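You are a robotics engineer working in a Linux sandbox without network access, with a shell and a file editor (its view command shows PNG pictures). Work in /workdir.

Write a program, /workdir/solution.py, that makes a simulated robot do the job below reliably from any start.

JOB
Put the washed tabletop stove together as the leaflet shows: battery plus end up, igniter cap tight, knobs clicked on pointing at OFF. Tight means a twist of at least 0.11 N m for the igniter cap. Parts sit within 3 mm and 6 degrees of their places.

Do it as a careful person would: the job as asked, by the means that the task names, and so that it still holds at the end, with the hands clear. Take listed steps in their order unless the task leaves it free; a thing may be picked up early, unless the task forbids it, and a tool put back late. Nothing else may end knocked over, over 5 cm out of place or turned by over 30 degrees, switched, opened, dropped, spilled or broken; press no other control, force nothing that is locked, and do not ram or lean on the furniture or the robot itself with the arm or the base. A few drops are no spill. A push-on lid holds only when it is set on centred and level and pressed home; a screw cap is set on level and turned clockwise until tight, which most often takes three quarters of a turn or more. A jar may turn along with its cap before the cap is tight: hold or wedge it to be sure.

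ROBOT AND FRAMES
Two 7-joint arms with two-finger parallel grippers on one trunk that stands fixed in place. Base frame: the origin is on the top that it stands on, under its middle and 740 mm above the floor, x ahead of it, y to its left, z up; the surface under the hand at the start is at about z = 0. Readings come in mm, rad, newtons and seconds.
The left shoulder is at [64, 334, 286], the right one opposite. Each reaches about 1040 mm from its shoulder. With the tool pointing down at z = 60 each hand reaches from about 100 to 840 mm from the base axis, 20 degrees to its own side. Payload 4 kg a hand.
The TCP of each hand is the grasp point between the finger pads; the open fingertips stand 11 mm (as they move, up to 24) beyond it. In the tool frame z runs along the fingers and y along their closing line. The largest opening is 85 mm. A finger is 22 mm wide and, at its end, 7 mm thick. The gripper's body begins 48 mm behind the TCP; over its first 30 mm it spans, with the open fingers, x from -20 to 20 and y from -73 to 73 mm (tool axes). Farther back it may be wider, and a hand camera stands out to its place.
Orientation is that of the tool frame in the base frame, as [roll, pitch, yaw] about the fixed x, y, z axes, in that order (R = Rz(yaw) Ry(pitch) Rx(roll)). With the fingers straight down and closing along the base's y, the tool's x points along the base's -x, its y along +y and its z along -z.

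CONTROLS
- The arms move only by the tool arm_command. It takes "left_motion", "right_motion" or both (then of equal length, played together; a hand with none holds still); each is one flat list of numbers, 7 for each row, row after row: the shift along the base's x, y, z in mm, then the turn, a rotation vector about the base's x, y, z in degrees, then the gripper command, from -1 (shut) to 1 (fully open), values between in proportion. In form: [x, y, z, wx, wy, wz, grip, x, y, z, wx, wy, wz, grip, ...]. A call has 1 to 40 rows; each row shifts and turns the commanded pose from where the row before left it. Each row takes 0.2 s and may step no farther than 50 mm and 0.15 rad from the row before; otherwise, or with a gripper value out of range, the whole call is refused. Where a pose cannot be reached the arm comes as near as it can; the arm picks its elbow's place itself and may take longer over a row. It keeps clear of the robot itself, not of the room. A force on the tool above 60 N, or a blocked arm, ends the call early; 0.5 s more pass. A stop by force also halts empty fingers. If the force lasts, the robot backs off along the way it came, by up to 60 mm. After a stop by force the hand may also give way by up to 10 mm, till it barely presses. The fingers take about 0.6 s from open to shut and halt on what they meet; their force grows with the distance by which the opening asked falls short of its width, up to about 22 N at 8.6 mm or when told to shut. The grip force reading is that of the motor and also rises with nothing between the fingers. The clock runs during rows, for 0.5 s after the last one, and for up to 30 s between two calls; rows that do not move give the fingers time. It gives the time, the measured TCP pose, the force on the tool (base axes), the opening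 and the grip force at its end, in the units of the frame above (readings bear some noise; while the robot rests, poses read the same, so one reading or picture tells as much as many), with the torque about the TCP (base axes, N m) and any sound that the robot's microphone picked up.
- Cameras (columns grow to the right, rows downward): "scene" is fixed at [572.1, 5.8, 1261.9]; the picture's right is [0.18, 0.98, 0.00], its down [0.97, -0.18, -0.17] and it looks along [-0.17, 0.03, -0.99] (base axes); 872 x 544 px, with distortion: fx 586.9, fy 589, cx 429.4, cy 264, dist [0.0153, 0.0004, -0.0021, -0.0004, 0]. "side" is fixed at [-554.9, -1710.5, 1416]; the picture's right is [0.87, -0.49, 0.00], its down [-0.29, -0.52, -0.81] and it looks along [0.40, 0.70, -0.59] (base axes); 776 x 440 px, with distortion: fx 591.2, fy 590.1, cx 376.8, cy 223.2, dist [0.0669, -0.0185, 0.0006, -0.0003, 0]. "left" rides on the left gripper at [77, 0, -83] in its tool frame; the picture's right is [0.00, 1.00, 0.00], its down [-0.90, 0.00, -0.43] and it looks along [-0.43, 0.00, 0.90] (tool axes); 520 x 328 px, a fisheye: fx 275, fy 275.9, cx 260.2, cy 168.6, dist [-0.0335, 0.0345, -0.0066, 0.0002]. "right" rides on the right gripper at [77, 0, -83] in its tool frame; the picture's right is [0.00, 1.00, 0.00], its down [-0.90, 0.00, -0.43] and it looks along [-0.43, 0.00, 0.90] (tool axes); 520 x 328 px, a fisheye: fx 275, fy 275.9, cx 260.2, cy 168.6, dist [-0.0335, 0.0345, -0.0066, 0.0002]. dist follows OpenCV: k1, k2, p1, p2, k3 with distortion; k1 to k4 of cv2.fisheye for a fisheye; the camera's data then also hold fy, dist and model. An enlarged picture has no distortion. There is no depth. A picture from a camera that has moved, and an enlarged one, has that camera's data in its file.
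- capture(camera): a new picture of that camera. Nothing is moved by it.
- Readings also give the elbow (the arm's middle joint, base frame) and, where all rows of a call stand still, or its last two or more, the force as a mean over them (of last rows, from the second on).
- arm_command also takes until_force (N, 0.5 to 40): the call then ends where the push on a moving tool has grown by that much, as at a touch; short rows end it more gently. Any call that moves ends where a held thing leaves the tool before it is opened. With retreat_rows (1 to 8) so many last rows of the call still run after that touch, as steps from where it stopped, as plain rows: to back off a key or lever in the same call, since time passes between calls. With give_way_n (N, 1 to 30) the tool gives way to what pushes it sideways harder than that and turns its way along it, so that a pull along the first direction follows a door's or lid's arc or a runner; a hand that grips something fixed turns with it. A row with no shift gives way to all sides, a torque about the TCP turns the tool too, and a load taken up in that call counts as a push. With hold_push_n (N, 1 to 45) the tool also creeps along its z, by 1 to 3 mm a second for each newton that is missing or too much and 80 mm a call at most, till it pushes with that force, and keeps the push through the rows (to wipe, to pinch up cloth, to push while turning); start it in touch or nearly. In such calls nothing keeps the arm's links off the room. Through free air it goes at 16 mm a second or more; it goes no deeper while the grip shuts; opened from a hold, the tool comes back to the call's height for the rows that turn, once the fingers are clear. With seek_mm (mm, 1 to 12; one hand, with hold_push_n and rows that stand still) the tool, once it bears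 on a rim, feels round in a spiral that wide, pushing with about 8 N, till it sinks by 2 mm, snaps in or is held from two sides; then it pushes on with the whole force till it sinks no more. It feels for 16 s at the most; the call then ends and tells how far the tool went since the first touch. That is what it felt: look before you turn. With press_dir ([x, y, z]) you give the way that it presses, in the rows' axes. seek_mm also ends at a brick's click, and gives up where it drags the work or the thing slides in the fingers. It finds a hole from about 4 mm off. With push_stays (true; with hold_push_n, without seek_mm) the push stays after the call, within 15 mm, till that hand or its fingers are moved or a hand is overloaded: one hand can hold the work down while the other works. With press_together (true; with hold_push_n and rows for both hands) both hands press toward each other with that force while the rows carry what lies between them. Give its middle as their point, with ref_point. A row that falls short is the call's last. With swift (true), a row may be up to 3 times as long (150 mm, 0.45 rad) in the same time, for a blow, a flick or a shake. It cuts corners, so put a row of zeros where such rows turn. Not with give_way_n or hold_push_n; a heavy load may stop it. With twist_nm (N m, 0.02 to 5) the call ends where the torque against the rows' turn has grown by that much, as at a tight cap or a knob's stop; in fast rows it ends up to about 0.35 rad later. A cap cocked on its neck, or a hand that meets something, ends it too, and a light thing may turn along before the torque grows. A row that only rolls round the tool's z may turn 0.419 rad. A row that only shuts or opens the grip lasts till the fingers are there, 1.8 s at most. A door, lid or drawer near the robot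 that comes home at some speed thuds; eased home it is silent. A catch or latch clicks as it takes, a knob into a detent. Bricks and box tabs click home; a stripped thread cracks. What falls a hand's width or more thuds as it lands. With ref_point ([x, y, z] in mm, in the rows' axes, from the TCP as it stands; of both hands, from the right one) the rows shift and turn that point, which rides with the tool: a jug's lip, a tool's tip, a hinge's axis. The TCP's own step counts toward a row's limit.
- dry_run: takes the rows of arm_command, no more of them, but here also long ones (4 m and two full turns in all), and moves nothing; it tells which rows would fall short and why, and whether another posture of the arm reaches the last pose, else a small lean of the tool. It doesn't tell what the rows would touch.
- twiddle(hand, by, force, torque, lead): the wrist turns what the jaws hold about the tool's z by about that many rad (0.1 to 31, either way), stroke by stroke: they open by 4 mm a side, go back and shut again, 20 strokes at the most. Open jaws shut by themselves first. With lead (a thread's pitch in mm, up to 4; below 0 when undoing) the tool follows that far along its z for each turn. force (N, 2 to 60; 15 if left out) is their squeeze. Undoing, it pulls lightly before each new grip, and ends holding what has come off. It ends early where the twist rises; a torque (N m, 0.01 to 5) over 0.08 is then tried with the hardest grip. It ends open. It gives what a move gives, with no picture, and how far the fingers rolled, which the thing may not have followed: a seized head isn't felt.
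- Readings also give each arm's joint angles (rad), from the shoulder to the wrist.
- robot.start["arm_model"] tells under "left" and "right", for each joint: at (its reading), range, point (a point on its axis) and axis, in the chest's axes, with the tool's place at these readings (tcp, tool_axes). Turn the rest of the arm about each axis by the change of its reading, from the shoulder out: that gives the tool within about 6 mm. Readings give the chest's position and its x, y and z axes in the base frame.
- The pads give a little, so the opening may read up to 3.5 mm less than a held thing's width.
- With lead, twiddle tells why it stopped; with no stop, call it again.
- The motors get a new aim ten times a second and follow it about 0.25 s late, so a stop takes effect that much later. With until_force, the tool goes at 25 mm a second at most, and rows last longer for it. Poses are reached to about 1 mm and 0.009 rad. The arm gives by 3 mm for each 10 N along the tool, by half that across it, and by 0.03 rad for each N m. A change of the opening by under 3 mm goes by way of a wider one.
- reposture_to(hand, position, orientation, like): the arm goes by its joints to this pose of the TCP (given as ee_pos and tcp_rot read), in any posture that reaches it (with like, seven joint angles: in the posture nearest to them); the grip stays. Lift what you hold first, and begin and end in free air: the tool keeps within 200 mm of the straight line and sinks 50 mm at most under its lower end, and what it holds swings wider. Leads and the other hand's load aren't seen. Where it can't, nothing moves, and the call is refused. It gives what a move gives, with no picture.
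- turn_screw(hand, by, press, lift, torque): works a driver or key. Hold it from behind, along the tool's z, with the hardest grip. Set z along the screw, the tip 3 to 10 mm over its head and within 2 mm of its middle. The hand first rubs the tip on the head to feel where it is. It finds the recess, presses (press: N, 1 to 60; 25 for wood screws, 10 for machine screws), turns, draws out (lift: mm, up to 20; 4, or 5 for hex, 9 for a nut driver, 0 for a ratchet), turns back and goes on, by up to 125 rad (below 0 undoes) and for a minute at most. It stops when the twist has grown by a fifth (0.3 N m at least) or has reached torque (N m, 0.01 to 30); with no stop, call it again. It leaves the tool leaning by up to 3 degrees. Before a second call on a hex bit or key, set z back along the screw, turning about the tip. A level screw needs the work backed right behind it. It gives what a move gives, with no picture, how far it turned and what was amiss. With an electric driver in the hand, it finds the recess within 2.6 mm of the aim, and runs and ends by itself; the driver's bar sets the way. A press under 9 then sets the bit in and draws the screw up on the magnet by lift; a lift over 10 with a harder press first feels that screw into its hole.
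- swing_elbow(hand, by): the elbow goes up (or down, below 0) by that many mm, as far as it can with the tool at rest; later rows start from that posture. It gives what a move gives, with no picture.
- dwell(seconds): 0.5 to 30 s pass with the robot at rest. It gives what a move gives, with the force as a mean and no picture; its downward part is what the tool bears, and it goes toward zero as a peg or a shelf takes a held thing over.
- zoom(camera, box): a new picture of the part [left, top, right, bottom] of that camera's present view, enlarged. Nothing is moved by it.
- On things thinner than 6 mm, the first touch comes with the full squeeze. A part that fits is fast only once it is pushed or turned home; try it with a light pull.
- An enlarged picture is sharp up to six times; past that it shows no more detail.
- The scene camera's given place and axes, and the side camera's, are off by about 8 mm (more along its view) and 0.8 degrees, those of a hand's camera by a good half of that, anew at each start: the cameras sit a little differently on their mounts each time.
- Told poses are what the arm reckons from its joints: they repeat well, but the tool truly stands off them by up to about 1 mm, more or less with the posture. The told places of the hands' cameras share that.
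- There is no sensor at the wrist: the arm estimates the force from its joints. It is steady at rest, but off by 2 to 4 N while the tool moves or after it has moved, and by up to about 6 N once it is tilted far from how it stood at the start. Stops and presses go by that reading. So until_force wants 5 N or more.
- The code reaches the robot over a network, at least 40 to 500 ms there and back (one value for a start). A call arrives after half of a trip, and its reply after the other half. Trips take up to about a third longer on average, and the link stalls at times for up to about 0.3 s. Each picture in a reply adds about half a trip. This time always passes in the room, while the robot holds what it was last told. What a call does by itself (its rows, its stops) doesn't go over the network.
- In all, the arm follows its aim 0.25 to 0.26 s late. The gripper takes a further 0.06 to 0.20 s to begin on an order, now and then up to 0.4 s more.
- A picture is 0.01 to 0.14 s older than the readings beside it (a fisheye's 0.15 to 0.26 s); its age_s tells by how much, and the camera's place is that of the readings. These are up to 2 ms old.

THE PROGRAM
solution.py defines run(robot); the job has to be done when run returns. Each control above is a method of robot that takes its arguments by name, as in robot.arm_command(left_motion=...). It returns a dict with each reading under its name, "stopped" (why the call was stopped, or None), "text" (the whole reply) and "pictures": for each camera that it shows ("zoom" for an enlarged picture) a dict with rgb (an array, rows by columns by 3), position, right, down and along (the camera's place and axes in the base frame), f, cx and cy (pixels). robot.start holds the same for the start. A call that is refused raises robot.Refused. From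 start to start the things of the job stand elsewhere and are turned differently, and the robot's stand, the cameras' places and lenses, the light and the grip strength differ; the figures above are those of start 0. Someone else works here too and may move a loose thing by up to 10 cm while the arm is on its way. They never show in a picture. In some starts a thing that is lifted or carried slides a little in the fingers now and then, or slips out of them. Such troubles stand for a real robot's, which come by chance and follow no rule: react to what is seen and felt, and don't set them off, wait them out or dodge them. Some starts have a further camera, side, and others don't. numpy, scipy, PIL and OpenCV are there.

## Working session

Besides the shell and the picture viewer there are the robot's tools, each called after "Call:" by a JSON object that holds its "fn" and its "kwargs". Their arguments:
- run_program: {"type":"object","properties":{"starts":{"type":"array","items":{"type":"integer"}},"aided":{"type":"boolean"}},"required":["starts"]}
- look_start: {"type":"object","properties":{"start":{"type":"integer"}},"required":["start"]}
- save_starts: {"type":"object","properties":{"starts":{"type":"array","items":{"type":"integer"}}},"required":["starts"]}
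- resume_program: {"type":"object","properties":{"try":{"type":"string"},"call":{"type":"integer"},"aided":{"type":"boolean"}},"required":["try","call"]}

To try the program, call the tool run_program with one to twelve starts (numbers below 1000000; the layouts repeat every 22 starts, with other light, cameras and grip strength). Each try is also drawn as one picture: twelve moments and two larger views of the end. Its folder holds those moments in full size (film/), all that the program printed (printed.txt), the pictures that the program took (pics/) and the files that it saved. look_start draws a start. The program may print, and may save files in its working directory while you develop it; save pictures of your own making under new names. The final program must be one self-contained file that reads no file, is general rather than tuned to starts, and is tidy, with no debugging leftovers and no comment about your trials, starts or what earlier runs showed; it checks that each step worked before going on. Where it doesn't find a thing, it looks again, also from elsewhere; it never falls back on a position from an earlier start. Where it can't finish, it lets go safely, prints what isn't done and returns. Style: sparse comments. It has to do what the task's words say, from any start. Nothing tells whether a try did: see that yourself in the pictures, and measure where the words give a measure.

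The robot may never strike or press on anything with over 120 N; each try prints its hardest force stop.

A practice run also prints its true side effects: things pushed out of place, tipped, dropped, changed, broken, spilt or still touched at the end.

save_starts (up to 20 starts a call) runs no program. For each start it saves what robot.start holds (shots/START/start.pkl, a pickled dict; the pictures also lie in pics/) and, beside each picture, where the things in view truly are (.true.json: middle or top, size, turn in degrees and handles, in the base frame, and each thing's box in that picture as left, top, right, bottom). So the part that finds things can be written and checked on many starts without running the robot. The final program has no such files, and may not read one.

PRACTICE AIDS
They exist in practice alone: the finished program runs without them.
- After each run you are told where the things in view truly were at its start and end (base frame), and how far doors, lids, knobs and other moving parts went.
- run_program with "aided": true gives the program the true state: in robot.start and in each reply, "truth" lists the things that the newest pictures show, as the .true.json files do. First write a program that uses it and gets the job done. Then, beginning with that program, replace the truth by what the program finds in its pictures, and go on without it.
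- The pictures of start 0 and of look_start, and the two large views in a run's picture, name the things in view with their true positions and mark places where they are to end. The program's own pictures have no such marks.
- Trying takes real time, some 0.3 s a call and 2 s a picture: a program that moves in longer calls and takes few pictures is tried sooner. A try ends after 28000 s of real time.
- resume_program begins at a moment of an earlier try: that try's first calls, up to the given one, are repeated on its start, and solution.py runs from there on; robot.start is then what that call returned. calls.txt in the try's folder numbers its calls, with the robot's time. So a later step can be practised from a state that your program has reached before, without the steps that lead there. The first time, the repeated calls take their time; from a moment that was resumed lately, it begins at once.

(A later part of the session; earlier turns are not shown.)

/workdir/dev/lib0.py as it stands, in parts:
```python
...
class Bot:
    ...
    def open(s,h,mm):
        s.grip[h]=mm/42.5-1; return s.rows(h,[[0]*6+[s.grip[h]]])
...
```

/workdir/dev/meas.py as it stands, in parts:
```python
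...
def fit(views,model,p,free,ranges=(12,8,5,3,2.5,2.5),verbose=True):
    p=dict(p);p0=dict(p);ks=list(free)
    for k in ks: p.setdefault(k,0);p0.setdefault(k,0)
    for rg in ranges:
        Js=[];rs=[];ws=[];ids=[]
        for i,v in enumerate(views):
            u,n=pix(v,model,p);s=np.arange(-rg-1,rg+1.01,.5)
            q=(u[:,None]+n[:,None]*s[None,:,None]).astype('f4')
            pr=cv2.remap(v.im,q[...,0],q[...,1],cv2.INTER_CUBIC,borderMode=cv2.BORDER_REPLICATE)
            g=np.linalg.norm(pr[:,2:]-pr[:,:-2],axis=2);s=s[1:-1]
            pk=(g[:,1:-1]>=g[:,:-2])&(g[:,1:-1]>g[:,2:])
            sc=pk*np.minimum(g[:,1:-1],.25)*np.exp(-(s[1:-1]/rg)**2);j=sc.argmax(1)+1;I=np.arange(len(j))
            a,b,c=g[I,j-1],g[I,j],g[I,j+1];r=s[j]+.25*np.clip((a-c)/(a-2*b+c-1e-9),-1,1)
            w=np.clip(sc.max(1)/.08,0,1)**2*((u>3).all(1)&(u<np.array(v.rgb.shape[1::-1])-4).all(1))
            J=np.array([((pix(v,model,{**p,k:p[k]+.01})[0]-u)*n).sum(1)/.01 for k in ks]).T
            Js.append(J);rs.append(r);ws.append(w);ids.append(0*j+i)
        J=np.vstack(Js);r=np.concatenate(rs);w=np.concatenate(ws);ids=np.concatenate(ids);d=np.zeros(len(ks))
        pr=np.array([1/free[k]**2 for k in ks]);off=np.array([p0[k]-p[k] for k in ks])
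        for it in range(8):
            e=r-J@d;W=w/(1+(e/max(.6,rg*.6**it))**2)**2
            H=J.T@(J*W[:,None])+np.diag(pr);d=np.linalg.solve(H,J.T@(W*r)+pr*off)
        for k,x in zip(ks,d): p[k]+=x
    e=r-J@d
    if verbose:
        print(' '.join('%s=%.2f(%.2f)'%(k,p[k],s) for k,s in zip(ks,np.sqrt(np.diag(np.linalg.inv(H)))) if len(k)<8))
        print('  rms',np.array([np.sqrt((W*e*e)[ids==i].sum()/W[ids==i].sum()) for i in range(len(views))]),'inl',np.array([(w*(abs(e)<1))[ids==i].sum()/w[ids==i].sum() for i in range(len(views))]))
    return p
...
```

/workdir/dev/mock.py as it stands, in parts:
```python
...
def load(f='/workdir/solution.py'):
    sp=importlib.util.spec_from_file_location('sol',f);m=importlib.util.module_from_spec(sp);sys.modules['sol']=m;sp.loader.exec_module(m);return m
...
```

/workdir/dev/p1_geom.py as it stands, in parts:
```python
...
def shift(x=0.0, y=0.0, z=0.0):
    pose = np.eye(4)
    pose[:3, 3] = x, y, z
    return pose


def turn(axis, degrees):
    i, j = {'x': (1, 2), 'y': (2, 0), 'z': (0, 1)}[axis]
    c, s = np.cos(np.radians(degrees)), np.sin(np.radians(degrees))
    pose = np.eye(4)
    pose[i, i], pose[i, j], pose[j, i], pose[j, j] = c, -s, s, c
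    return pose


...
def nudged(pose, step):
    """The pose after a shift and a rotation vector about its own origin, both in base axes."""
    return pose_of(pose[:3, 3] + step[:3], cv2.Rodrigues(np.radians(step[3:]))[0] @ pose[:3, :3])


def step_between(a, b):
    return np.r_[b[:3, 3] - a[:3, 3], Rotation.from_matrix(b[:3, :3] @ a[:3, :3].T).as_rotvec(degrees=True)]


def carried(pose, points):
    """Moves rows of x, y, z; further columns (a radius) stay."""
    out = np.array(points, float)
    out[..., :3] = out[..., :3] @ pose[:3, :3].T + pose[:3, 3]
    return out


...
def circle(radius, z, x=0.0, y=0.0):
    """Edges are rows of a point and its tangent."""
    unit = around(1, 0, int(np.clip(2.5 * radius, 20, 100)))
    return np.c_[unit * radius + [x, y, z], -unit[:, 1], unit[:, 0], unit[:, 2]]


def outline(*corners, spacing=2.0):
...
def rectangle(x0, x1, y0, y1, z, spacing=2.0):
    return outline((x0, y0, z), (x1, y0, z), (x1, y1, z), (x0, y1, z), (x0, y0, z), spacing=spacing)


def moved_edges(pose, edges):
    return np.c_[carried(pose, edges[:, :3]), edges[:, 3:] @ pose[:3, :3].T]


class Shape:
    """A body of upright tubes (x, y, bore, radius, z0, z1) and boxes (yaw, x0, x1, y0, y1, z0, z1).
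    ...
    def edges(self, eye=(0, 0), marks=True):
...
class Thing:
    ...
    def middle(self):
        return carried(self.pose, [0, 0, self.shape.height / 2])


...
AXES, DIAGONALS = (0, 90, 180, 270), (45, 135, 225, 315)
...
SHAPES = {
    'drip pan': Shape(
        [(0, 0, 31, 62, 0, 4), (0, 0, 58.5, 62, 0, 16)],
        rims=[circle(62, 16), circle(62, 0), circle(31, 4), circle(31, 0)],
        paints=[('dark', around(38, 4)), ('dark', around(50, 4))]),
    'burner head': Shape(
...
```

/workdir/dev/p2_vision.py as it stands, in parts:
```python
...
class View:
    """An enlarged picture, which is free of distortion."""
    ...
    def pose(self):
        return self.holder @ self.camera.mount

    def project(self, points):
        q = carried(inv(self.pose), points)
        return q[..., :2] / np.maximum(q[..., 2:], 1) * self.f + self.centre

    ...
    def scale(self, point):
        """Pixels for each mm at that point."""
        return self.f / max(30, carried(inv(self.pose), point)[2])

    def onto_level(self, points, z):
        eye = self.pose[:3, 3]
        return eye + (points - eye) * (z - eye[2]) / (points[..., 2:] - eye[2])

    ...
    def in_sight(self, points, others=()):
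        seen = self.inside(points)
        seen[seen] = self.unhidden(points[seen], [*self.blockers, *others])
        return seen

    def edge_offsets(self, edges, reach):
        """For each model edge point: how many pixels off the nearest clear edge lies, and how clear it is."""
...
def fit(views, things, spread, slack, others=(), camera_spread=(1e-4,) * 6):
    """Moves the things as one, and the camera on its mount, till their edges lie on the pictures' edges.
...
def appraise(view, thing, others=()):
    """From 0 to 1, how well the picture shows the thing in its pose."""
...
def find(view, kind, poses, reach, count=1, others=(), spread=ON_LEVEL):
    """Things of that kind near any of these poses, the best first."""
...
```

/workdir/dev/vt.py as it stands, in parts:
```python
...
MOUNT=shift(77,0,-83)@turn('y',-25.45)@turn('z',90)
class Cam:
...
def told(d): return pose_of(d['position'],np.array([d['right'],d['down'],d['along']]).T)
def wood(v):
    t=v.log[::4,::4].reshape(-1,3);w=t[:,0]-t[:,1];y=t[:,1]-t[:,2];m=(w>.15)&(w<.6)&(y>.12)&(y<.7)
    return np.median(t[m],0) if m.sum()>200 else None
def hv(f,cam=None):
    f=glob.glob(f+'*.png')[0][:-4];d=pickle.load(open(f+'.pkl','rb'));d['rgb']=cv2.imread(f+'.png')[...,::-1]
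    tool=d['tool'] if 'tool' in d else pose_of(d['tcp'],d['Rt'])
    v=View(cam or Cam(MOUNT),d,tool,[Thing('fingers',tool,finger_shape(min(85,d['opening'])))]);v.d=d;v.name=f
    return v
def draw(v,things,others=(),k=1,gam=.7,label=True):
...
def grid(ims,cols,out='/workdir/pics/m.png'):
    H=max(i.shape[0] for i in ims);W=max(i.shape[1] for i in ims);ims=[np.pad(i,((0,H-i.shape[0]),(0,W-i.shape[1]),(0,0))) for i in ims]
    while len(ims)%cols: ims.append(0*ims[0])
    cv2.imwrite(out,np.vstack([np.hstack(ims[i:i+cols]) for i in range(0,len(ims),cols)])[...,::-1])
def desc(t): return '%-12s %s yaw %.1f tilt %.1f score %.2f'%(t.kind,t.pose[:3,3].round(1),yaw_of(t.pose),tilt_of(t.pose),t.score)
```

```bash
cd /workdir/dev; cat > t2.py <<'E'
from vt import *
KINDS=dict(zip(['drip pan','burner head','flame ring','burner cap','pan support','wok ring','battery','igniter cap','bezel','knob','holder','burner'],[2,2,2,2,2,1,1,1,2,2,1,2]))
def rests(kind):
    if kind!='battery': return [shift()]
    return [shift(),shift(z=50.5)@turn('x',180)]+[turn('z',a)@shift(-25,0,7)@turn('y',90) for a in range(0,360,20)]
ims=[]
for f in sys.argv[1:]:
    d=pickle.load(open(f'/workdir/runs/{f}/tiles.pkl','rb'));c=Cam();vs=[View(c,t,told(t)) for t in d['tiles']];allf=[];t0=time.time()
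    for v in vs:
        c.table_tone=wood(v)
        mid=v.onto_level(carried(v.pose,np.r_[(v.size/2-v.centre)/v.f,1]*100),0)
        for k,n in KINDS.items(): allf+=find(v,k,[shift(*mid)@r for r in rests(k)],450,n)
    keep=[]
    for t in sorted(allf,key=lambda t:-t.score):
        riv=[o for o in keep if norm((o.middle()-t.middle())[:2])<.8*(o.shape.radius+t.shape.radius)]
        if not riv and t.score>.25: keep.append(t);t.riv=''
        elif riv and not riv[0].riv and riv[0].kind!=t.kind: riv[0].riv='%s %.2f'%(t.kind,t.score)
    print(f,round(time.time()-t0,1),np.exp(c.table_tone)-12)
    for t in keep:
        tr=min(d['start']['truth'],key=lambda q:norm(np.array(q['centre'][:2])-t.middle()[:2]))
        print('  ',desc(t),'|',t.riv,'|',(tr['name'],(t.middle()-tr['centre'])[:2].round(),tr['yaw']) if norm((t.middle()-tr['centre'])[:2])<45 else '')
    ims+=[draw(v,[t for t in keep if t.view is v]) for v in vs]
grid(ims[:6],2)
E
python3 t2.py 007_start4 007_start2 007_start14
```

```text
007_start4 16.4 [82.38 58.81 39.1 ]
   burner       [168.6 -47.2  -0. ] yaw 0.0 tilt 0.0 score 0.99 | holder 0.24 | 
   burner cap   [ 180.4 -380.8   -0. ] yaw 0.0 tilt 0.0 score 0.98 | flame ring 0.77 | ('flame ring', array([-3., 10.]), -121.0)
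   igniter cap  [ 441.7 -548.4    0. ] yaw -0.0 tilt 0.0 score 0.98 | knob 0.22 | 
   flame ring   [ 276.  -470.1    0. ] yaw 0.0 tilt 0.0 score 0.98 | burner 0.39 | ('flame ring', array([-0., 11.]), 25.0)
   burner cap   [ 262.8 -313.4    0. ] yaw -0.0 tilt 0.0 score 0.95 | bezel 0.35 | ('burner cap', array([-2., 12.]), -89.0)
   bezel        [ 199.5 -478.5    0. ] yaw -0.0 tilt 0.0 score 0.94 | burner head 0.51 | ('knob bezel', array([-1., 11.]), -94.0)
   drip pan     [278.9 350.8   0. ] yaw -0.0 tilt 0.0 score 0.92 | burner 0.63 | ('drip pan', array([-10.,  18.]), 165.0)
   burner cap   [ 368.3 -450.9   -0. ] yaw -0.0 tilt 0.0 score 0.91 |  | ('burner cap', array([ 0., 12.]), 60.0)
   drip pan     [465.4 376.2   0. ] yaw 0.0 tilt 0.0 score 0.89 | burner 0.60 | ('drip pan', array([-9., 20.]), 4.0)
   knob         [ 279.7 -580.5   -0. ] yaw -25.3 tilt 0.0 score 0.87 |  | ('stove knob', array([ 1., 11.]), -25.0)
   bezel        [   9.6 -633.6    0. ] yaw -0.0 tilt 0.0 score 0.86 | burner head 0.26 | ('knob bezel', array([-0.,  7.]), -73.0)
   knob         [ 278.8 -706.3   -0. ] yaw -136.5 tilt 0.0 score 0.82 | pan support 0.04 | ('battery', array([-33., -19.]), -53.0)
   pan support  [260.9 184.3   0. ] yaw -178.3 tilt 0.0 score 0.82 | burner 0.36 | ('pan support', array([-8., 15.]), 91.0)
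   burner head  [ 170.6 -575.6   -0. ] yaw -45.4 tilt 0.0 score 0.73 | holder 0.43 | ('burner head', array([2., 9.]), -44.0)
   burner head  [ 453.3 -329.2    0. ] yaw 32.5 tilt 0.0 score 0.68 | holder 0.53 | ('burner head', array([-2., 14.]), 29.0)
   holder       [ 353.1 -646.5    0. ] yaw -0.0 tilt 0.0 score 0.63 | bezel 0.58 | 
   bezel        [-87.3  46.5   0. ] yaw -0.0 tilt 0.0 score 0.61 | burner cap 0.60 | 
   battery      [ 334.4 -661.2    7. ] yaw -142.1 tilt 90.0 score 0.61 |  | ('battery', array([ 3., 10.]), -53.0)
   pan support  [580.2 188.7   0. ] yaw -174.7 tilt 0.0 score 0.57 | burner head 0.35 | ('pan support', array([-7., 19.]), -85.0)
   bezel        [-234.8  687.2   -0. ] yaw 0.0 tilt 0.0 score 0.45 | burner cap 0.31 | 
   bezel        [647.8 248.8  -0. ] yaw 0.0 tilt 0.0 score 0.43 | holder 0.33 | 
   wok ring     [ 574.4 -515.7    0. ] yaw -124.7 tilt 0.0 score 0.41 | burner 0.28 | ('wok ring', array([-1., 14.]), 173.0)
   burner cap   [653.9  52.3  -0. ] yaw 0.0 tilt 0.0 score 0.40 |  | 
   burner cap   [693.8 134.4   0. ] yaw -0.0 tilt 0.0 score 0.40 | battery 0.06 | 
   battery      [ 308. -682.    7.] yaw 38.4 tilt 90.0 score 0.40 |  | ('battery', array([16., 21.]), -53.0)
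   bezel        [569.4 -44.5  -0. ] yaw 0.0 tilt 0.0 score 0.37 |  | 
   burner cap   [-180.1  705.6   -0. ] yaw 0.0 tilt 0.0 score 0.37 | bezel 0.32 | 
   burner       [709.2 338.4  -0. ] yaw -0.0 tilt 0.0 score 0.35 |  | 
   holder       [727.2 -95.2   0. ] yaw -0.0 tilt 0.0 score 0.31 | bezel 0.27 | 
007_start2 16.6 [102.7   73.98  54.27]
   burner       [322.6 -89.4  -0. ] yaw 0.0 tilt 0.0 score 0.98 | burner head 0.23 | 
   igniter cap  [ 466.7 -524.2    0. ] yaw 0.0 tilt 0.0 score 0.97 | knob 0.22 | 
   flame ring   [ 179.8 -259.5    0. ] yaw -0.0 tilt 0.0 score 0.94 | bezel 0.35 | ('flame ring', array([  4., -14.]), -58.0)
   bezel        [ 209.3 -534.6    0. ] yaw -0.0 tilt 0.0 score 0.93 | burner head 0.36 | ('knob bezel', array([  7., -16.]), 21.0)
   bezel        [ 106.6 -473.     0. ] yaw -0.0 tilt 0.0 score 0.92 | burner head 0.33 | ('knob bezel', array([  6., -16.]), 111.0)
   drip pan     [351.7 520.    0. ] yaw -0.0 tilt 0.0 score 0.88 | burner 0.55 | ('drip pan', array([-2., -5.]), -4.0)
   burner cap   [ 272.2 -275.4    0. ] yaw 0.0 tilt 0.0 score 0.87 | bezel 0.45 | ('burner cap', array([  5., -13.]), -89.0)
   flame ring   [ 563.3 -326.3    0. ] yaw -0.0 tilt 0.0 score 0.87 | burner 0.32 | ('flame ring', array([  7., -10.]), 130.0)
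   knob         [ 393.6 -376.7   -0. ] yaw 74.3 tilt 0.0 score 0.85 |  | ('stove knob', array([  7., -13.]), 73.0)
   burner cap   [ 411.8 -286.3   -0. ] yaw 0.0 tilt 0.0 score 0.84 | bezel 0.43 | ('burner cap', array([  6., -12.]), -109.0)
   drip pan     [156.8 500.5   0. ] yaw -0.0 tilt 0.0 score 0.84 | wok ring 0.46 | ('drip pan', array([-3., -9.]), 90.0)
   knob         [ 303.8 -529.8   -0. ] yaw -40.5 tilt 0.0 score 0.82 |  | 
   pan support  [437.5 340.3   0. ] yaw -10.9 tilt 0.0 score 0.77 | wok ring 0.35 | ('pan support', array([-1., -7.]), -101.0)
   burner head  [ 506.4 -240.1    0. ] yaw -86.8 tilt 0.0 score 0.69 | holder 0.48 | ('burner head', array([  5., -11.]), -85.0)
   burner head  [ 310.  -385.5    0. ] yaw -250.2 tilt 0.0 score 0.59 | bezel 0.48 | ('burner head', array([  6., -12.]), 112.0)
   wok ring     [ 593.9 -470.9    0. ] yaw -212.8 tilt 0.0 score 0.53 | pan support 0.13 | ('wok ring', array([ 11., -10.]), 147.0)
   holder       [160.5  16.9  -0. ] yaw -0.0 tilt 0.0 score 0.53 | bezel 0.27 | 
   holder       [ 411.7 -486.     0. ] yaw -0.0 tilt 0.0 score 0.53 |  | ('battery', array([  9., -12.]), -97.0)
   burner cap   [-104.6   55.9   -0. ] yaw -0.0 tilt 0.0 score 0.41 |  | 
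   burner head  [177.4  76.3  -0. ] yaw -8.8 tilt 0.0 score 0.34 |  | 
   pan support  [216.5 327.5   0. ] yaw -173.4 tilt 0.0 score 0.33 | burner 0.21 | ('pan support', array([ -2., -10.]), -84.0)
   burner head  [624.9 138.6  -0. ] yaw -244.4 tilt 0.0 score 0.33 | holder 0.27 | 
   bezel        [371.9 159.1   0. ] yaw 0.0 tilt 0.0 score 0.32 | burner head 0.24 | 
   burner cap   [-107.5  310.1   -0. ] yaw 0.0 tilt 0.0 score 0.31 |  | 
   burner head  [548.3  99.1  -0. ] yaw 3.8 tilt 0.0 score 0.29 |  | 
   burner cap   [690.7 190.4  -0. ] yaw 0.0 tilt 0.0 score 0.28 |  | 
   burner cap   [ 3.2 -2.8  0. ] yaw -0.0 tilt 0.0 score 0.27 |  | 
   burner cap   [ 362.3 -619.1   -0. ] yaw -0.0 tilt 0.0 score 0.27 |  | 
007_start14 15.8 [99.3  69.85 48.99]
   burner cap   [ 353.3 -154.3    0. ] yaw 0.0 tilt 0.0 score 1.00 | bezel 0.39 | ('burner cap', array([-30.,  -7.]), -119.0)
   burner cap   [371.6 -67.3  -0. ] yaw 0.0 tilt 0.0 score 0.99 |  | ('burner cap', array([-29.,  -7.]), -91.0)
   flame ring   [ 242.8 -110.9   -0. ] yaw 0.0 tilt 0.0 score 0.95 | burner 0.35 | ('flame ring', array([-28.,  -6.]), -110.0)
   bezel        [ 458.7 -271.8   -0. ] yaw 0.0 tilt 0.0 score 0.95 | burner cap 0.36 | ('knob bezel', array([-30.,  -7.]), -178.0)
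   burner       [333.6  83.6   0. ] yaw 0.0 tilt 0.0 score 0.94 | holder 0.29 | 
   igniter cap  [ 335.9 -305.    -0. ] yaw 0.0 tilt 0.0 score 0.93 | holder 0.32 | 
   knob         [ 116. -221.   -0.] yaw -187.2 tilt 0.0 score 0.92 |  | ('stove knob', array([-29.,  -5.]), 173.0)
   flame ring   [ 255.8 -294.8   -0. ] yaw -0.0 tilt 0.0 score 0.91 | burner 0.54 | ('flame ring', array([-30.,  -6.]), -104.0)
   bezel        [   6.9 -115.3    0. ] yaw 0.0 tilt 0.0 score 0.88 | burner head 0.34 | ('knob bezel', array([-29.,  -4.]), -89.0)
   drip pan     [427.7 704.8  -0. ] yaw -0.0 tilt 0.0 score 0.81 | burner 0.49 | ('drip pan', array([-23., -11.]), 177.0)
   knob         [ 398.9 -371.5   -0. ] yaw 32.7 tilt 0.0 score 0.81 | burner cap 0.32 | 
   holder       [ 334.5 -238.     0. ] yaw -0.0 tilt 0.0 score 0.71 | bezel 0.59 | 
   burner head  [ 96.5 169.8   0. ] yaw -163.7 tilt 0.0 score 0.69 | holder 0.47 | ('burner head', array([-25.,  -6.]), -164.0)
   burner head  [86.5 78.   0. ] yaw 59.3 tilt 0.0 score 0.67 | holder 0.45 | ('burner head', array([-27.,  -6.]), 60.0)
   drip pan     [ 96.6 687.6  -0. ] yaw 0.0 tilt 0.0 score 0.60 | burner 0.42 | ('drip pan', array([-22.,  -6.]), 47.0)
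   battery      [ 345.6 -255.8    7. ] yaw -64.2 tilt 90.0 score 0.55 |  | ('battery', array([-30.,  -6.]), 27.0)
   burner head  [ 241.1 -573.1    0. ] yaw -137.5 tilt 0.0 score 0.55 | burner 0.51 | 
   wok ring     [ 540.6 -127.2   -0. ] yaw -125.9 tilt 0.0 score 0.50 | burner 0.28 | ('wok ring', array([-31.,  -7.]), 144.0)
   burner head  [344.  274.1  -0. ] yaw -124.4 tilt 0.0 score 0.48 | bezel 0.30 | 
   burner head  [ 466.7 -376.9   -0. ] yaw 67.6 tilt 0.0 score 0.47 |  | 
   bezel        [499.5 231.8   0. ] yaw 0.0 tilt 0.0 score 0.46 | burner head 0.28 | 
   holder       [ 158.6 -615.6   -0. ] yaw 0.0 tilt 0.0 score 0.44 |  | 
   knob         [ 157.1 -544.2    0. ] yaw -112.9 tilt 0.0 score 0.44 | igniter cap 0.10 | 
   bezel        [124.6 503.2  -0. ] yaw -0.0 tilt 0.0 score 0.39 | pan support 0.27 | 
   burner cap   [ 536.4 -321.6   -0. ] yaw 0.0 tilt 0.0 score 0.38 |  | 
   battery      [ 269.6 -546.     7. ] yaw -200.7 tilt 90.0 score 0.36 |  | 
   burner cap   [493.6 136.6   0. ] yaw 0.0 tilt 0.0 score 0.35 | pan support 0.09 | 
   battery      [ 349.7 -263.5   50.5] yaw -180.0 tilt 180.0 score 0.34 |  | ('battery', array([-37.,  10.]), 27.0)
   holder       [207.6 308.5  -0. ] yaw -0.0 tilt 0.0 score 0.32 |  | 
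   burner cap   [493.3  80.5  -0. ] yaw -0.0 tilt 0.0 score 0.29 | igniter cap 0.07 | 
   burner       [193.1 430.9  -0. ] yaw 0.0 tilt 0.0 score 0.29 |  | 
   bezel        [539.2 324.9  -0. ] yaw -0.0 tilt 0.0 score 0.28 | knob 0.07 | 
   holder       [673.3 407.4   0. ] yaw 0.0 tilt 0.0 score 0.28 |  | 
   burner cap   [-208.7  515.3    0. ] yaw -0.0 tilt 0.0 score 0.27 |  | 
   bezel        [436.6 530.5  -0. ] yaw -0.0 tilt 0.0 score 0.26 | battery 0.06 | ('pan support', array([25., -3.]), -80.0)
   battery      [ 362.7 -288.2   -0. ] yaw 0.0 tilt 0.0 score 0.25 |  | ('battery', array([-24., -15.]), 27.0)
```

```bash
cd /workdir/dev; cat > t3.py <<'E'
from vt import *
A=lambda i,c:hv('/workdir/runs/005_start0/z_%03d'%i,c)
B=lambda i,c:hv('/workdir/runs/006_start0/z_%03d'%i,c)
C=lambda i,c:hv('/workdir/runs/008_start0/z_%03d'%i,c)
L=Cam(MOUNT);R=Cam(MOUNT)
st=Thing('stove',shift(329,124)@turn('z',-89))
for c,vs in ((L,[B(i,L) for i in (7,9,11,13,15)]),(R,[C(i,R) for i in (6,7,11,22,23,26,27)])):
    for sl in (8,3): fit(vs,[st],(10,10,.01,.01,.01,2),sl,camera_spread=(5,5,7,.5,.5,.5))
    c.table_tone=wood(vs[0])
    print(desc(st),step_between(MOUNT,c.mount),[round(appraise(v,st),2) for v in vs])
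if __name__=='__main__':
  ims=[]
  for kind,xy,v in (('burner head',(192,-236),A(18,R)),('burner cap',(470,-256),A(23,R)),('holder',(375,-332),A(35,R)),('holder',(375,-332),A(34,R)),('wok ring',(621,-205),A(26,R)),('wok ring',(621,-205),A(27,R))):
    t=find(v,kind,[shift(*xy)],25)
    if not t: t=find(v,kind,[shift(330,-150)],25)
    t=t[0];print(desc(t));ims.append(draw(v,[t],k=1.25,gam=.5,label=False)[::-1,::-1])
  grid(ims,3)
E
python3 t3.py
```

```text
stove        [328.6 124.1   0. ] yaw -88.9 tilt 0.0 score 0.00 [-2.17 -1.09  5.53  0.34 -0.34  0.01] [0.89, 0.81, 0.68, 0.66, 0.67]
stove        [327.9 123.9   0. ] yaw -89.0 tilt 0.0 score 0.00 [ 0.65 -0.89 -1.77 -0.28 -0.26  0.34] [0.43, 0.72, 0.59, 0.61, 0.75, 0.61, 0.63]
burner head  [ 191.8 -234.8    0. ] yaw 87.6 tilt 0.0 score 0.43
burner cap   [ 467.2 -255.6   -0.1] yaw 0.0 tilt 0.0 score 0.81
holder       [ 375.8 -332.4    0. ] yaw -0.0 tilt 0.0 score 0.53
holder       [ 376.5 -332.4    0. ] yaw -0.0 tilt 0.0 score 0.38
wok ring     [ 619.3 -202.5    0. ] yaw -171.7 tilt 0.0 score 0.34
wok ring     [ 617.8 -202.5    0.1] yaw 8.7 tilt 0.0 score 0.38
```

View /workdir/pics/m.png

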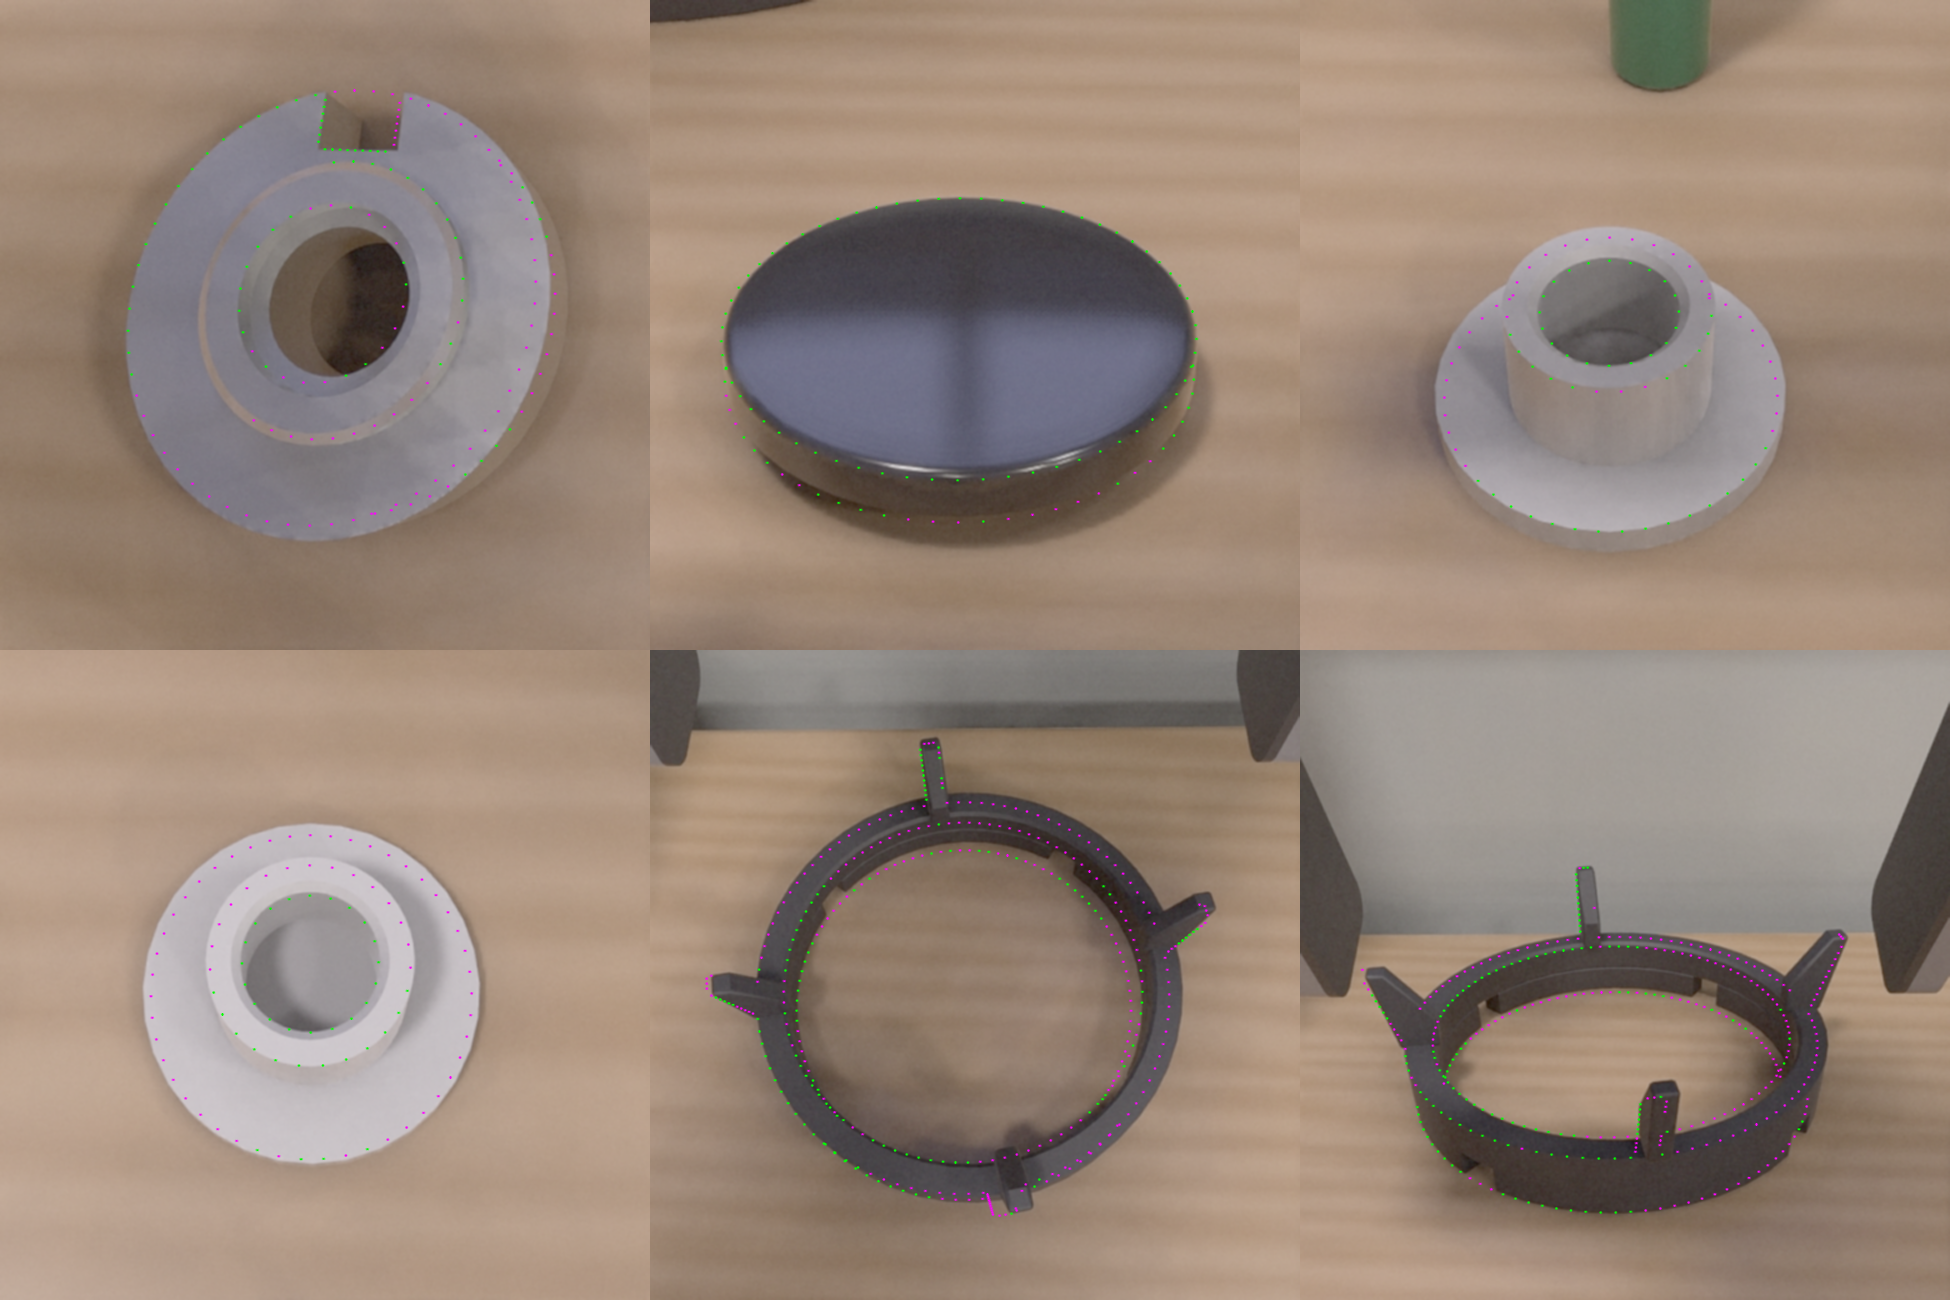

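```bash
cd /workdir/dev; cat > t4.py <<'E'
from t3 import *
ims=[]
def shapefit(kind,obs,make,p,show=(),slacks=(2.5,2,1.5,1.2,1,.8,.6,.5,.4)):
    ks=list(p);x=np.array([p[k] for k in ks],float);x0=x.copy();poses=[]
    SH=SHAPES[kind];s=make(p);s.paints=SH.paints;s.mark_paints=SH.mark_paints;SHAPES[kind]=s
    for v,xyz in obs: poses.append(find(v,kind,[shift(*xyz)],15)[0].pose)
    n=len(ks);own=np.zeros((len(obs),4))
    for sl in slacks:
        Js=[];rs=[];ws=[];sh=make(dict(zip(ks,x)));shs=[make(dict(zip(ks,x+1e-3*np.eye(n)[i]))) for i in range(n)]
        for i,(v,_) in enumerate(obs):
            T=nudged(poses[i],np.r_[own[i,:3],0,0,own[i,3]]);t=Thing(kind,T,sh);eye=carried(inv(T),v.pose[:3,3]);e=moved_edges(T,sh.edges(eye));m=v.in_sight(e[:,:3],[t]);e=e[m]
            rc=max(2,sl*v.scale(t.middle()));o,c,nn=v.edge_offsets(e,rc);u=v.project(e[:,:3]);J=np.zeros((len(e),n+own.size))
            for j in range(n):
                E=shs[j].edges(eye)
                if len(E)==len(m): J[:,j]=((v.project(carried(T,E[m,:3]))-u)*nn).sum(1)/1e-3
            for j,a in enumerate((0,1,2,5)): J[:,n+4*i+j]=((v.project(carried(nudged(T,1e-3*np.eye(6)[a])@inv(T),e[:,:3]))-u)*nn).sum(1)/1e-3
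            Js.append(J);rs.append(o);ws.append(c/(1+(o/(.7*rc))**2)**2)
        J=np.vstack(Js);r=np.concatenate(rs);w=np.concatenate(ws)*.3;pr=np.r_[np.ones(n),np.tile([.01,.01,1/.12**2,.01],len(obs))]
        H=J.T*w@J+np.diag(pr);d=np.linalg.solve(H,J.T*w@r-pr*np.r_[x-x0,own.ravel()]);x+=d[:n];own+=d[n:].reshape(-1,4)
    print(kind,' '.join('%s=%.2f(%.2f)'%a for a in zip(ks,x,np.sqrt(np.diag(inv(H))))))
    sh=make(dict(zip(ks,x)))
    for i,(v,_) in enumerate(obs):
        t=Thing(kind,nudged(poses[i],np.r_[own[i,:3],0,0,own[i,3]]),sh);t.score=appraise(v,t);print('    ',desc(t))
        if i in show:
            im=draw(v,[t],k=1,gam=.5,label=False);ims.append(im[::-1,::-1])
class D(dict): __getattr__=dict.get
def S(f): return lambda p:f(D(p))
shapefit('burner head',[(A(18,R),(192,-236,0)),(C(4,R),(122,-79,0)),(C(7,R),(360,19,73))],S(lambda p:Shape([(0,0,p.b,p.R,0,p.h),(0,0,p.c,p.s,p.h,25)],rims=[circle(p.R,p.h),circle(p.R,0),circle(p.c,25),circle(p.s,25),circle(p.b,p.bz)],marks=[outline((-p.w,-25.4,p.h),(-p.w,-p.n,p.h),(p.w,-p.n,p.h),(p.w,-25.4,p.h),spacing=1)])),dict(R=26.05,h=20.5,c=10.5,s=15.3,b=8.6,bz=23,w=5.1,n=18.1),show=(0,))
shapefit('flame ring',[(A(20,R),(367,-248,0)),(A(21,R),(367,-248,0)),(C(8,R),(367,-248,0)),(C(11,R),(360,19,93))],S(lambda p:Shape([(0,0,p.c,p.R,0,13)],rims=[circle(p.R,13),circle(p.R,0),circle(p.c,13),circle(p.r,0)])),dict(R=25,c=17.65,r=16.9))
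shapefit('burner cap',[(A(22,R),(470,-256,0)),(A(23,R),(470,-256,0)),(C(12,R),(470,-256,0)),(C(15,R),(360,19,100))],S(lambda p:Shape([(0,0,0,p.r,p.z,11.5)],rims=[circle(p.r,11.3),circle(p.R,p.z)])),dict(r=25.8,R=25.9,z=6))
shapefit('bezel',[(A(24,R),(441,-443,0)),(A(25,R),(441,-443,0))],S(lambda p:Shape([(0,0,p.c,p.R,0,9)],rims=[circle(p.R,9),circle(p.c,9)])),dict(R=23,c=9.7))
shapefit('holder',[(A(34,R),(376,-332,0)),(A(35,R),(376,-332,0))],S(lambda p:Shape([(0,0,0,p.R,0,p.h),(0,0,p.b,p.r,4,p.H)],rims=[circle(p.R,p.h),circle(p.r,p.H),circle(p.b,p.H)])),dict(R=20.1,h=4,r=11.7,H=18,b=8.2),show=(1,))
shapefit('igniter cap',[(A(32,R),(310,-338,0)),(A(33,R),(310,-338,0))],S(lambda p:Shape([(0,0,0,p.R,0,p.h),(0,0,0,9.5,p.h,30)],rims=[circle(p.R,p.h),circle(p.R0,0),circle(p.r,p.H)],sides=[(0,0,p.Rr,3,24)])),dict(R=16.1,R0=16.1,Rr=16.5,h=27.5,r=10.1,H=29),show=(1,))
shapefit('battery',[(A(28,R),(438,-340,0)),(A(29,R),(438,-340,0))],S(lambda p:Shape([(0,0,0,p.R,0,p.h)],rims=[circle(p.R,p.h),circle(p.R,0),circle(p.R,p.g),circle(p.r,p.H)],sides=[(0,0,p.R,0,48)])),dict(R=7,h=48.7,g=34,r=2.7,H=50.5))
shapefit('knob',[(A(30,R),(256,-351,0)),(A(31,R),(256,-351,0))],S(lambda p:Shape([(0,0,0,p.r,0,p.h)],[(0,-p.w,p.w,-p.L,p.L,12,27.5)],rims=[circle(p.r,p.h),circle(p.R,0)],marks=[rectangle(-p.m,p.m,p.m0,p.m1,28.1,.7),rectangle(-p.w,p.w,-p.L,p.L,27.4)])),dict(r=17.3,h=12,R=18.1,w=4.6,L=17.2,m=1.45,m0=3,m1=15.4),show=(0,1))
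shapefit('wok ring',[(A(26,R),(621,-205,0)),(A(27,R),(621,-205,0)),(C(20,R),(621,-205,0))],S(lambda p:Shape([(0,0,p.r,p.R,0,p.h)],[(a,57,65,-2.7,2.7,17,39) for a in AXES],rims=[circle(p.R,p.h),circle(p.r,p.h),circle(p.R,0),circle(p.r,0)],marks=[moved_edges(turn('z',a),e) for a in AXES for e in (rectangle(p.i,p.e,-p.w,p.w,39.7),outline((p.R,p.w,p.h),(p.e,p.w,39)),outline((p.R,-p.w,p.h),(p.e,-p.w,39)))])),dict(R=60,r=52,h=16,i=60,e=66,w=2.9),show=(0,1))
shapefit('pan support',[(B(i,L),(429,459,0)) for i in (20,21,22,23)]+[(C(16,L),(429,459,0))],S(lambda p:Shape([(0,0,p.r,p.R,p.z,p.h)],[(a,r0,r1,-p.w,p.w,z0,z1) for a in DIAGONALS for r0,r1,z0,z1 in ((p.i,p.e,51,60),(68,p.e,0,60),(68,p.t,0,p.th))],rims=[circle(p.R,p.h),circle(p.r,p.h),circle(p.R,p.z),circle(p.r,p.z)],marks=[moved_edges(turn('z',a),e) for a in DIAGONALS for e in (rectangle(p.i,p.e,-p.w,p.w,59.8),rectangle(78,p.t,-p.w,p.w,p.th))])),dict(R=71,r=64,z=2,h=9,i=31,e=76.5,w=3,t=84.5,th=9),show=(1,3))
shapefit('drip pan',[(B(i,L),(443,646,0)) for i in (24,25,26,27)]+[(C(0,L),(443,646,0)),(C(3,L),(357,229,68))],S(lambda p:Shape([(0,0,p.r,p.R,0,p.h),(0,0,58.5,p.R,0,16)],rims=[circle(p.R,16),circle(p.R0,0),circle(p.r,p.h),circle(p.r0,0)])),dict(R=62,R0=62,r=31,r0=31,h=4),show=(3,5))
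grid(ims,4)
E
python3 t4.py
```

```text
stove        [328.6 124.1   0. ] yaw -88.9 tilt 0.0 score 0.00 [-2.17 -1.09  5.53  0.34 -0.34  0.01] [0.89, 0.81, 0.68, 0.66, 0.67]
stove        [327.9 123.9   0. ] yaw -89.0 tilt 0.0 score 0.00 [ 0.65 -0.89 -1.77 -0.28 -0.26  0.34] [0.43, 0.72, 0.59, 0.61, 0.75, 0.61, 0.63]
burner head R=25.86(0.05) h=20.65(0.26) c=10.86(0.07) s=15.90(0.06) b=8.59(0.06) bz=20.81(0.32) w=5.14(0.08) n=17.98(0.09)
     burner head  [ 191.2 -235.8   -0.1] yaw 89.3 tilt 0.0 score 0.93
     burner head  [121.6 -79.6  -0. ] yaw -179.4 tilt 0.0 score 0.90
     burner head  [359.5  19.7  73. ] yaw -89.2 tilt 0.0 score 0.88
flame ring R=24.98(0.03) c=17.64(0.03) r=16.95(0.06)
     flame ring   [ 366.6 -247.7   -0.1] yaw -0.0 tilt 0.0 score 0.97
     flame ring   [ 366.1 -247.7   -0.2] yaw 0.0 tilt 0.0 score 0.97
     flame ring   [ 366.3 -248.     0. ] yaw -0.0 tilt 0.0 score 0.96
     flame ring   [360.2  19.1  93. ] yaw -0.0 tilt 0.0 score 0.83
burner cap r=25.76(0.03) R=25.64(0.07) z=6.39(0.17)
     burner cap   [ 469.6 -254.7   -0.1] yaw -0.0 tilt 0.0 score 1.00
     burner cap   [ 467.5 -255.8   -0.1] yaw 0.0 tilt 0.0 score 0.92
     burner cap   [ 469.  -255.6   -0. ] yaw 0.0 tilt 0.0 score 0.85
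     burner cap   [360.6  20.  100. ] yaw -0.0 tilt 0.0 score 0.77
bezel R=22.96(0.03) c=9.58(0.05)
     bezel        [ 440.9 -441.9   -0.3] yaw 0.0 tilt 0.0 score 0.99
     bezel        [ 440.8 -441.3    0.1] yaw -0.0 tilt 0.0 score 0.99
holder R=19.90(0.09) h=4.56(0.73) r=11.50(0.07) H=17.72(0.66) b=7.70(0.06)
     holder       [ 376.9 -332.4   -0.1] yaw 0.0 tilt 0.0 score 1.00
     holder       [ 376.5 -332.4   -0.1] yaw -0.0 tilt 0.0 score 0.80
igniter cap R=15.89(0.05) R0=15.88(0.09) Rr=16.48(0.05) h=27.39(0.27) r=10.03(0.05) H=29.65(0.28)
     igniter cap  [ 312.9 -332.6   -0. ] yaw -0.4 tilt 0.0 score 0.97
     igniter cap  [ 311.5 -333.2    0.1] yaw 1.8 tilt 0.0 score 0.95
battery R=6.92(0.03) h=48.16(0.16) g=33.76(0.19) r=2.58(0.04) H=49.87(0.15)
     battery      [ 436.7 -339.    -0. ] yaw 0.0 tilt 0.0 score 0.92
     battery      [ 436.8 -338.4   -0.1] yaw -2.5 tilt 0.0 score 1.00
knob r=16.96(0.04) h=12.85(0.09) R=18.03(0.06) w=4.15(0.04) L=16.68(0.08) m=1.38(0.03) m0=2.86(0.11) m1=15.19(0.11)
     knob         [ 254.  -350.2   -0.1] yaw 24.3 tilt 0.0 score 0.93
     knob         [ 256.1 -350.4   -0.1] yaw 24.4 tilt 0.0 score 0.94
wok ring R=60.14(0.07) r=51.96(0.05) h=16.81(0.13) i=61.05(0.16) e=65.65(0.13) w=2.91(0.07)
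     wok ring     [ 620.6 -204.3    0.5] yaw 9.7 tilt 0.0 score 0.87
     wok ring     [ 619.4 -203.8    0.1] yaw -80.3 tilt 0.0 score 0.74
     wok ring     [ 620.1 -203.7    0.4] yaw -170.1 tilt 0.0 score 0.84
pan support R=71.16(0.07) r=63.74(0.07) z=0.31(0.16) h=8.15(0.13) i=30.54(0.13) e=74.70(0.14) w=2.68(0.03) t=83.17(0.18) th=8.77(0.39)
     pan support  [428.7 459.6  -0.5] yaw -6.3 tilt 0.0 score 0.70
     pan support  [427.9 459.4  -0.5] yaw 83.7 tilt 0.0 score 0.71
     pan support  [428.6 459.5  -0.6] yaw -96.3 tilt 0.0 score 0.71
     pan support  [428.8 458.7  -0. ] yaw 87.1 tilt 0.0 score 0.56
     pan support  [428.1 459.8  -0.3] yaw -96.3 tilt 0.0 score 0.74
drip pan R=61.97(0.04) R0=61.49(0.17) r=31.00(0.04) r0=30.96(0.06) h=3.94(0.10)
     drip pan     [442.6 646.3   0. ] yaw -0.0 tilt 0.0 score 0.96
     drip pan     [442.6 646.2   0. ] yaw -0.0 tilt 0.0 score 0.88
     drip pan     [443.  646.5   0. ] yaw -0.0 tilt 0.0 score 0.93
     drip pan     [443.1 645.6  -0.7] yaw 0.0 tilt 0.0 score 0.94
     drip pan     [442.7 646.3  -0. ] yaw -0.0 tilt 0.0 score 0.92
     drip pan     [356.9 228.8  67.9] yaw 0.0 tilt 0.0 score 0.71
```

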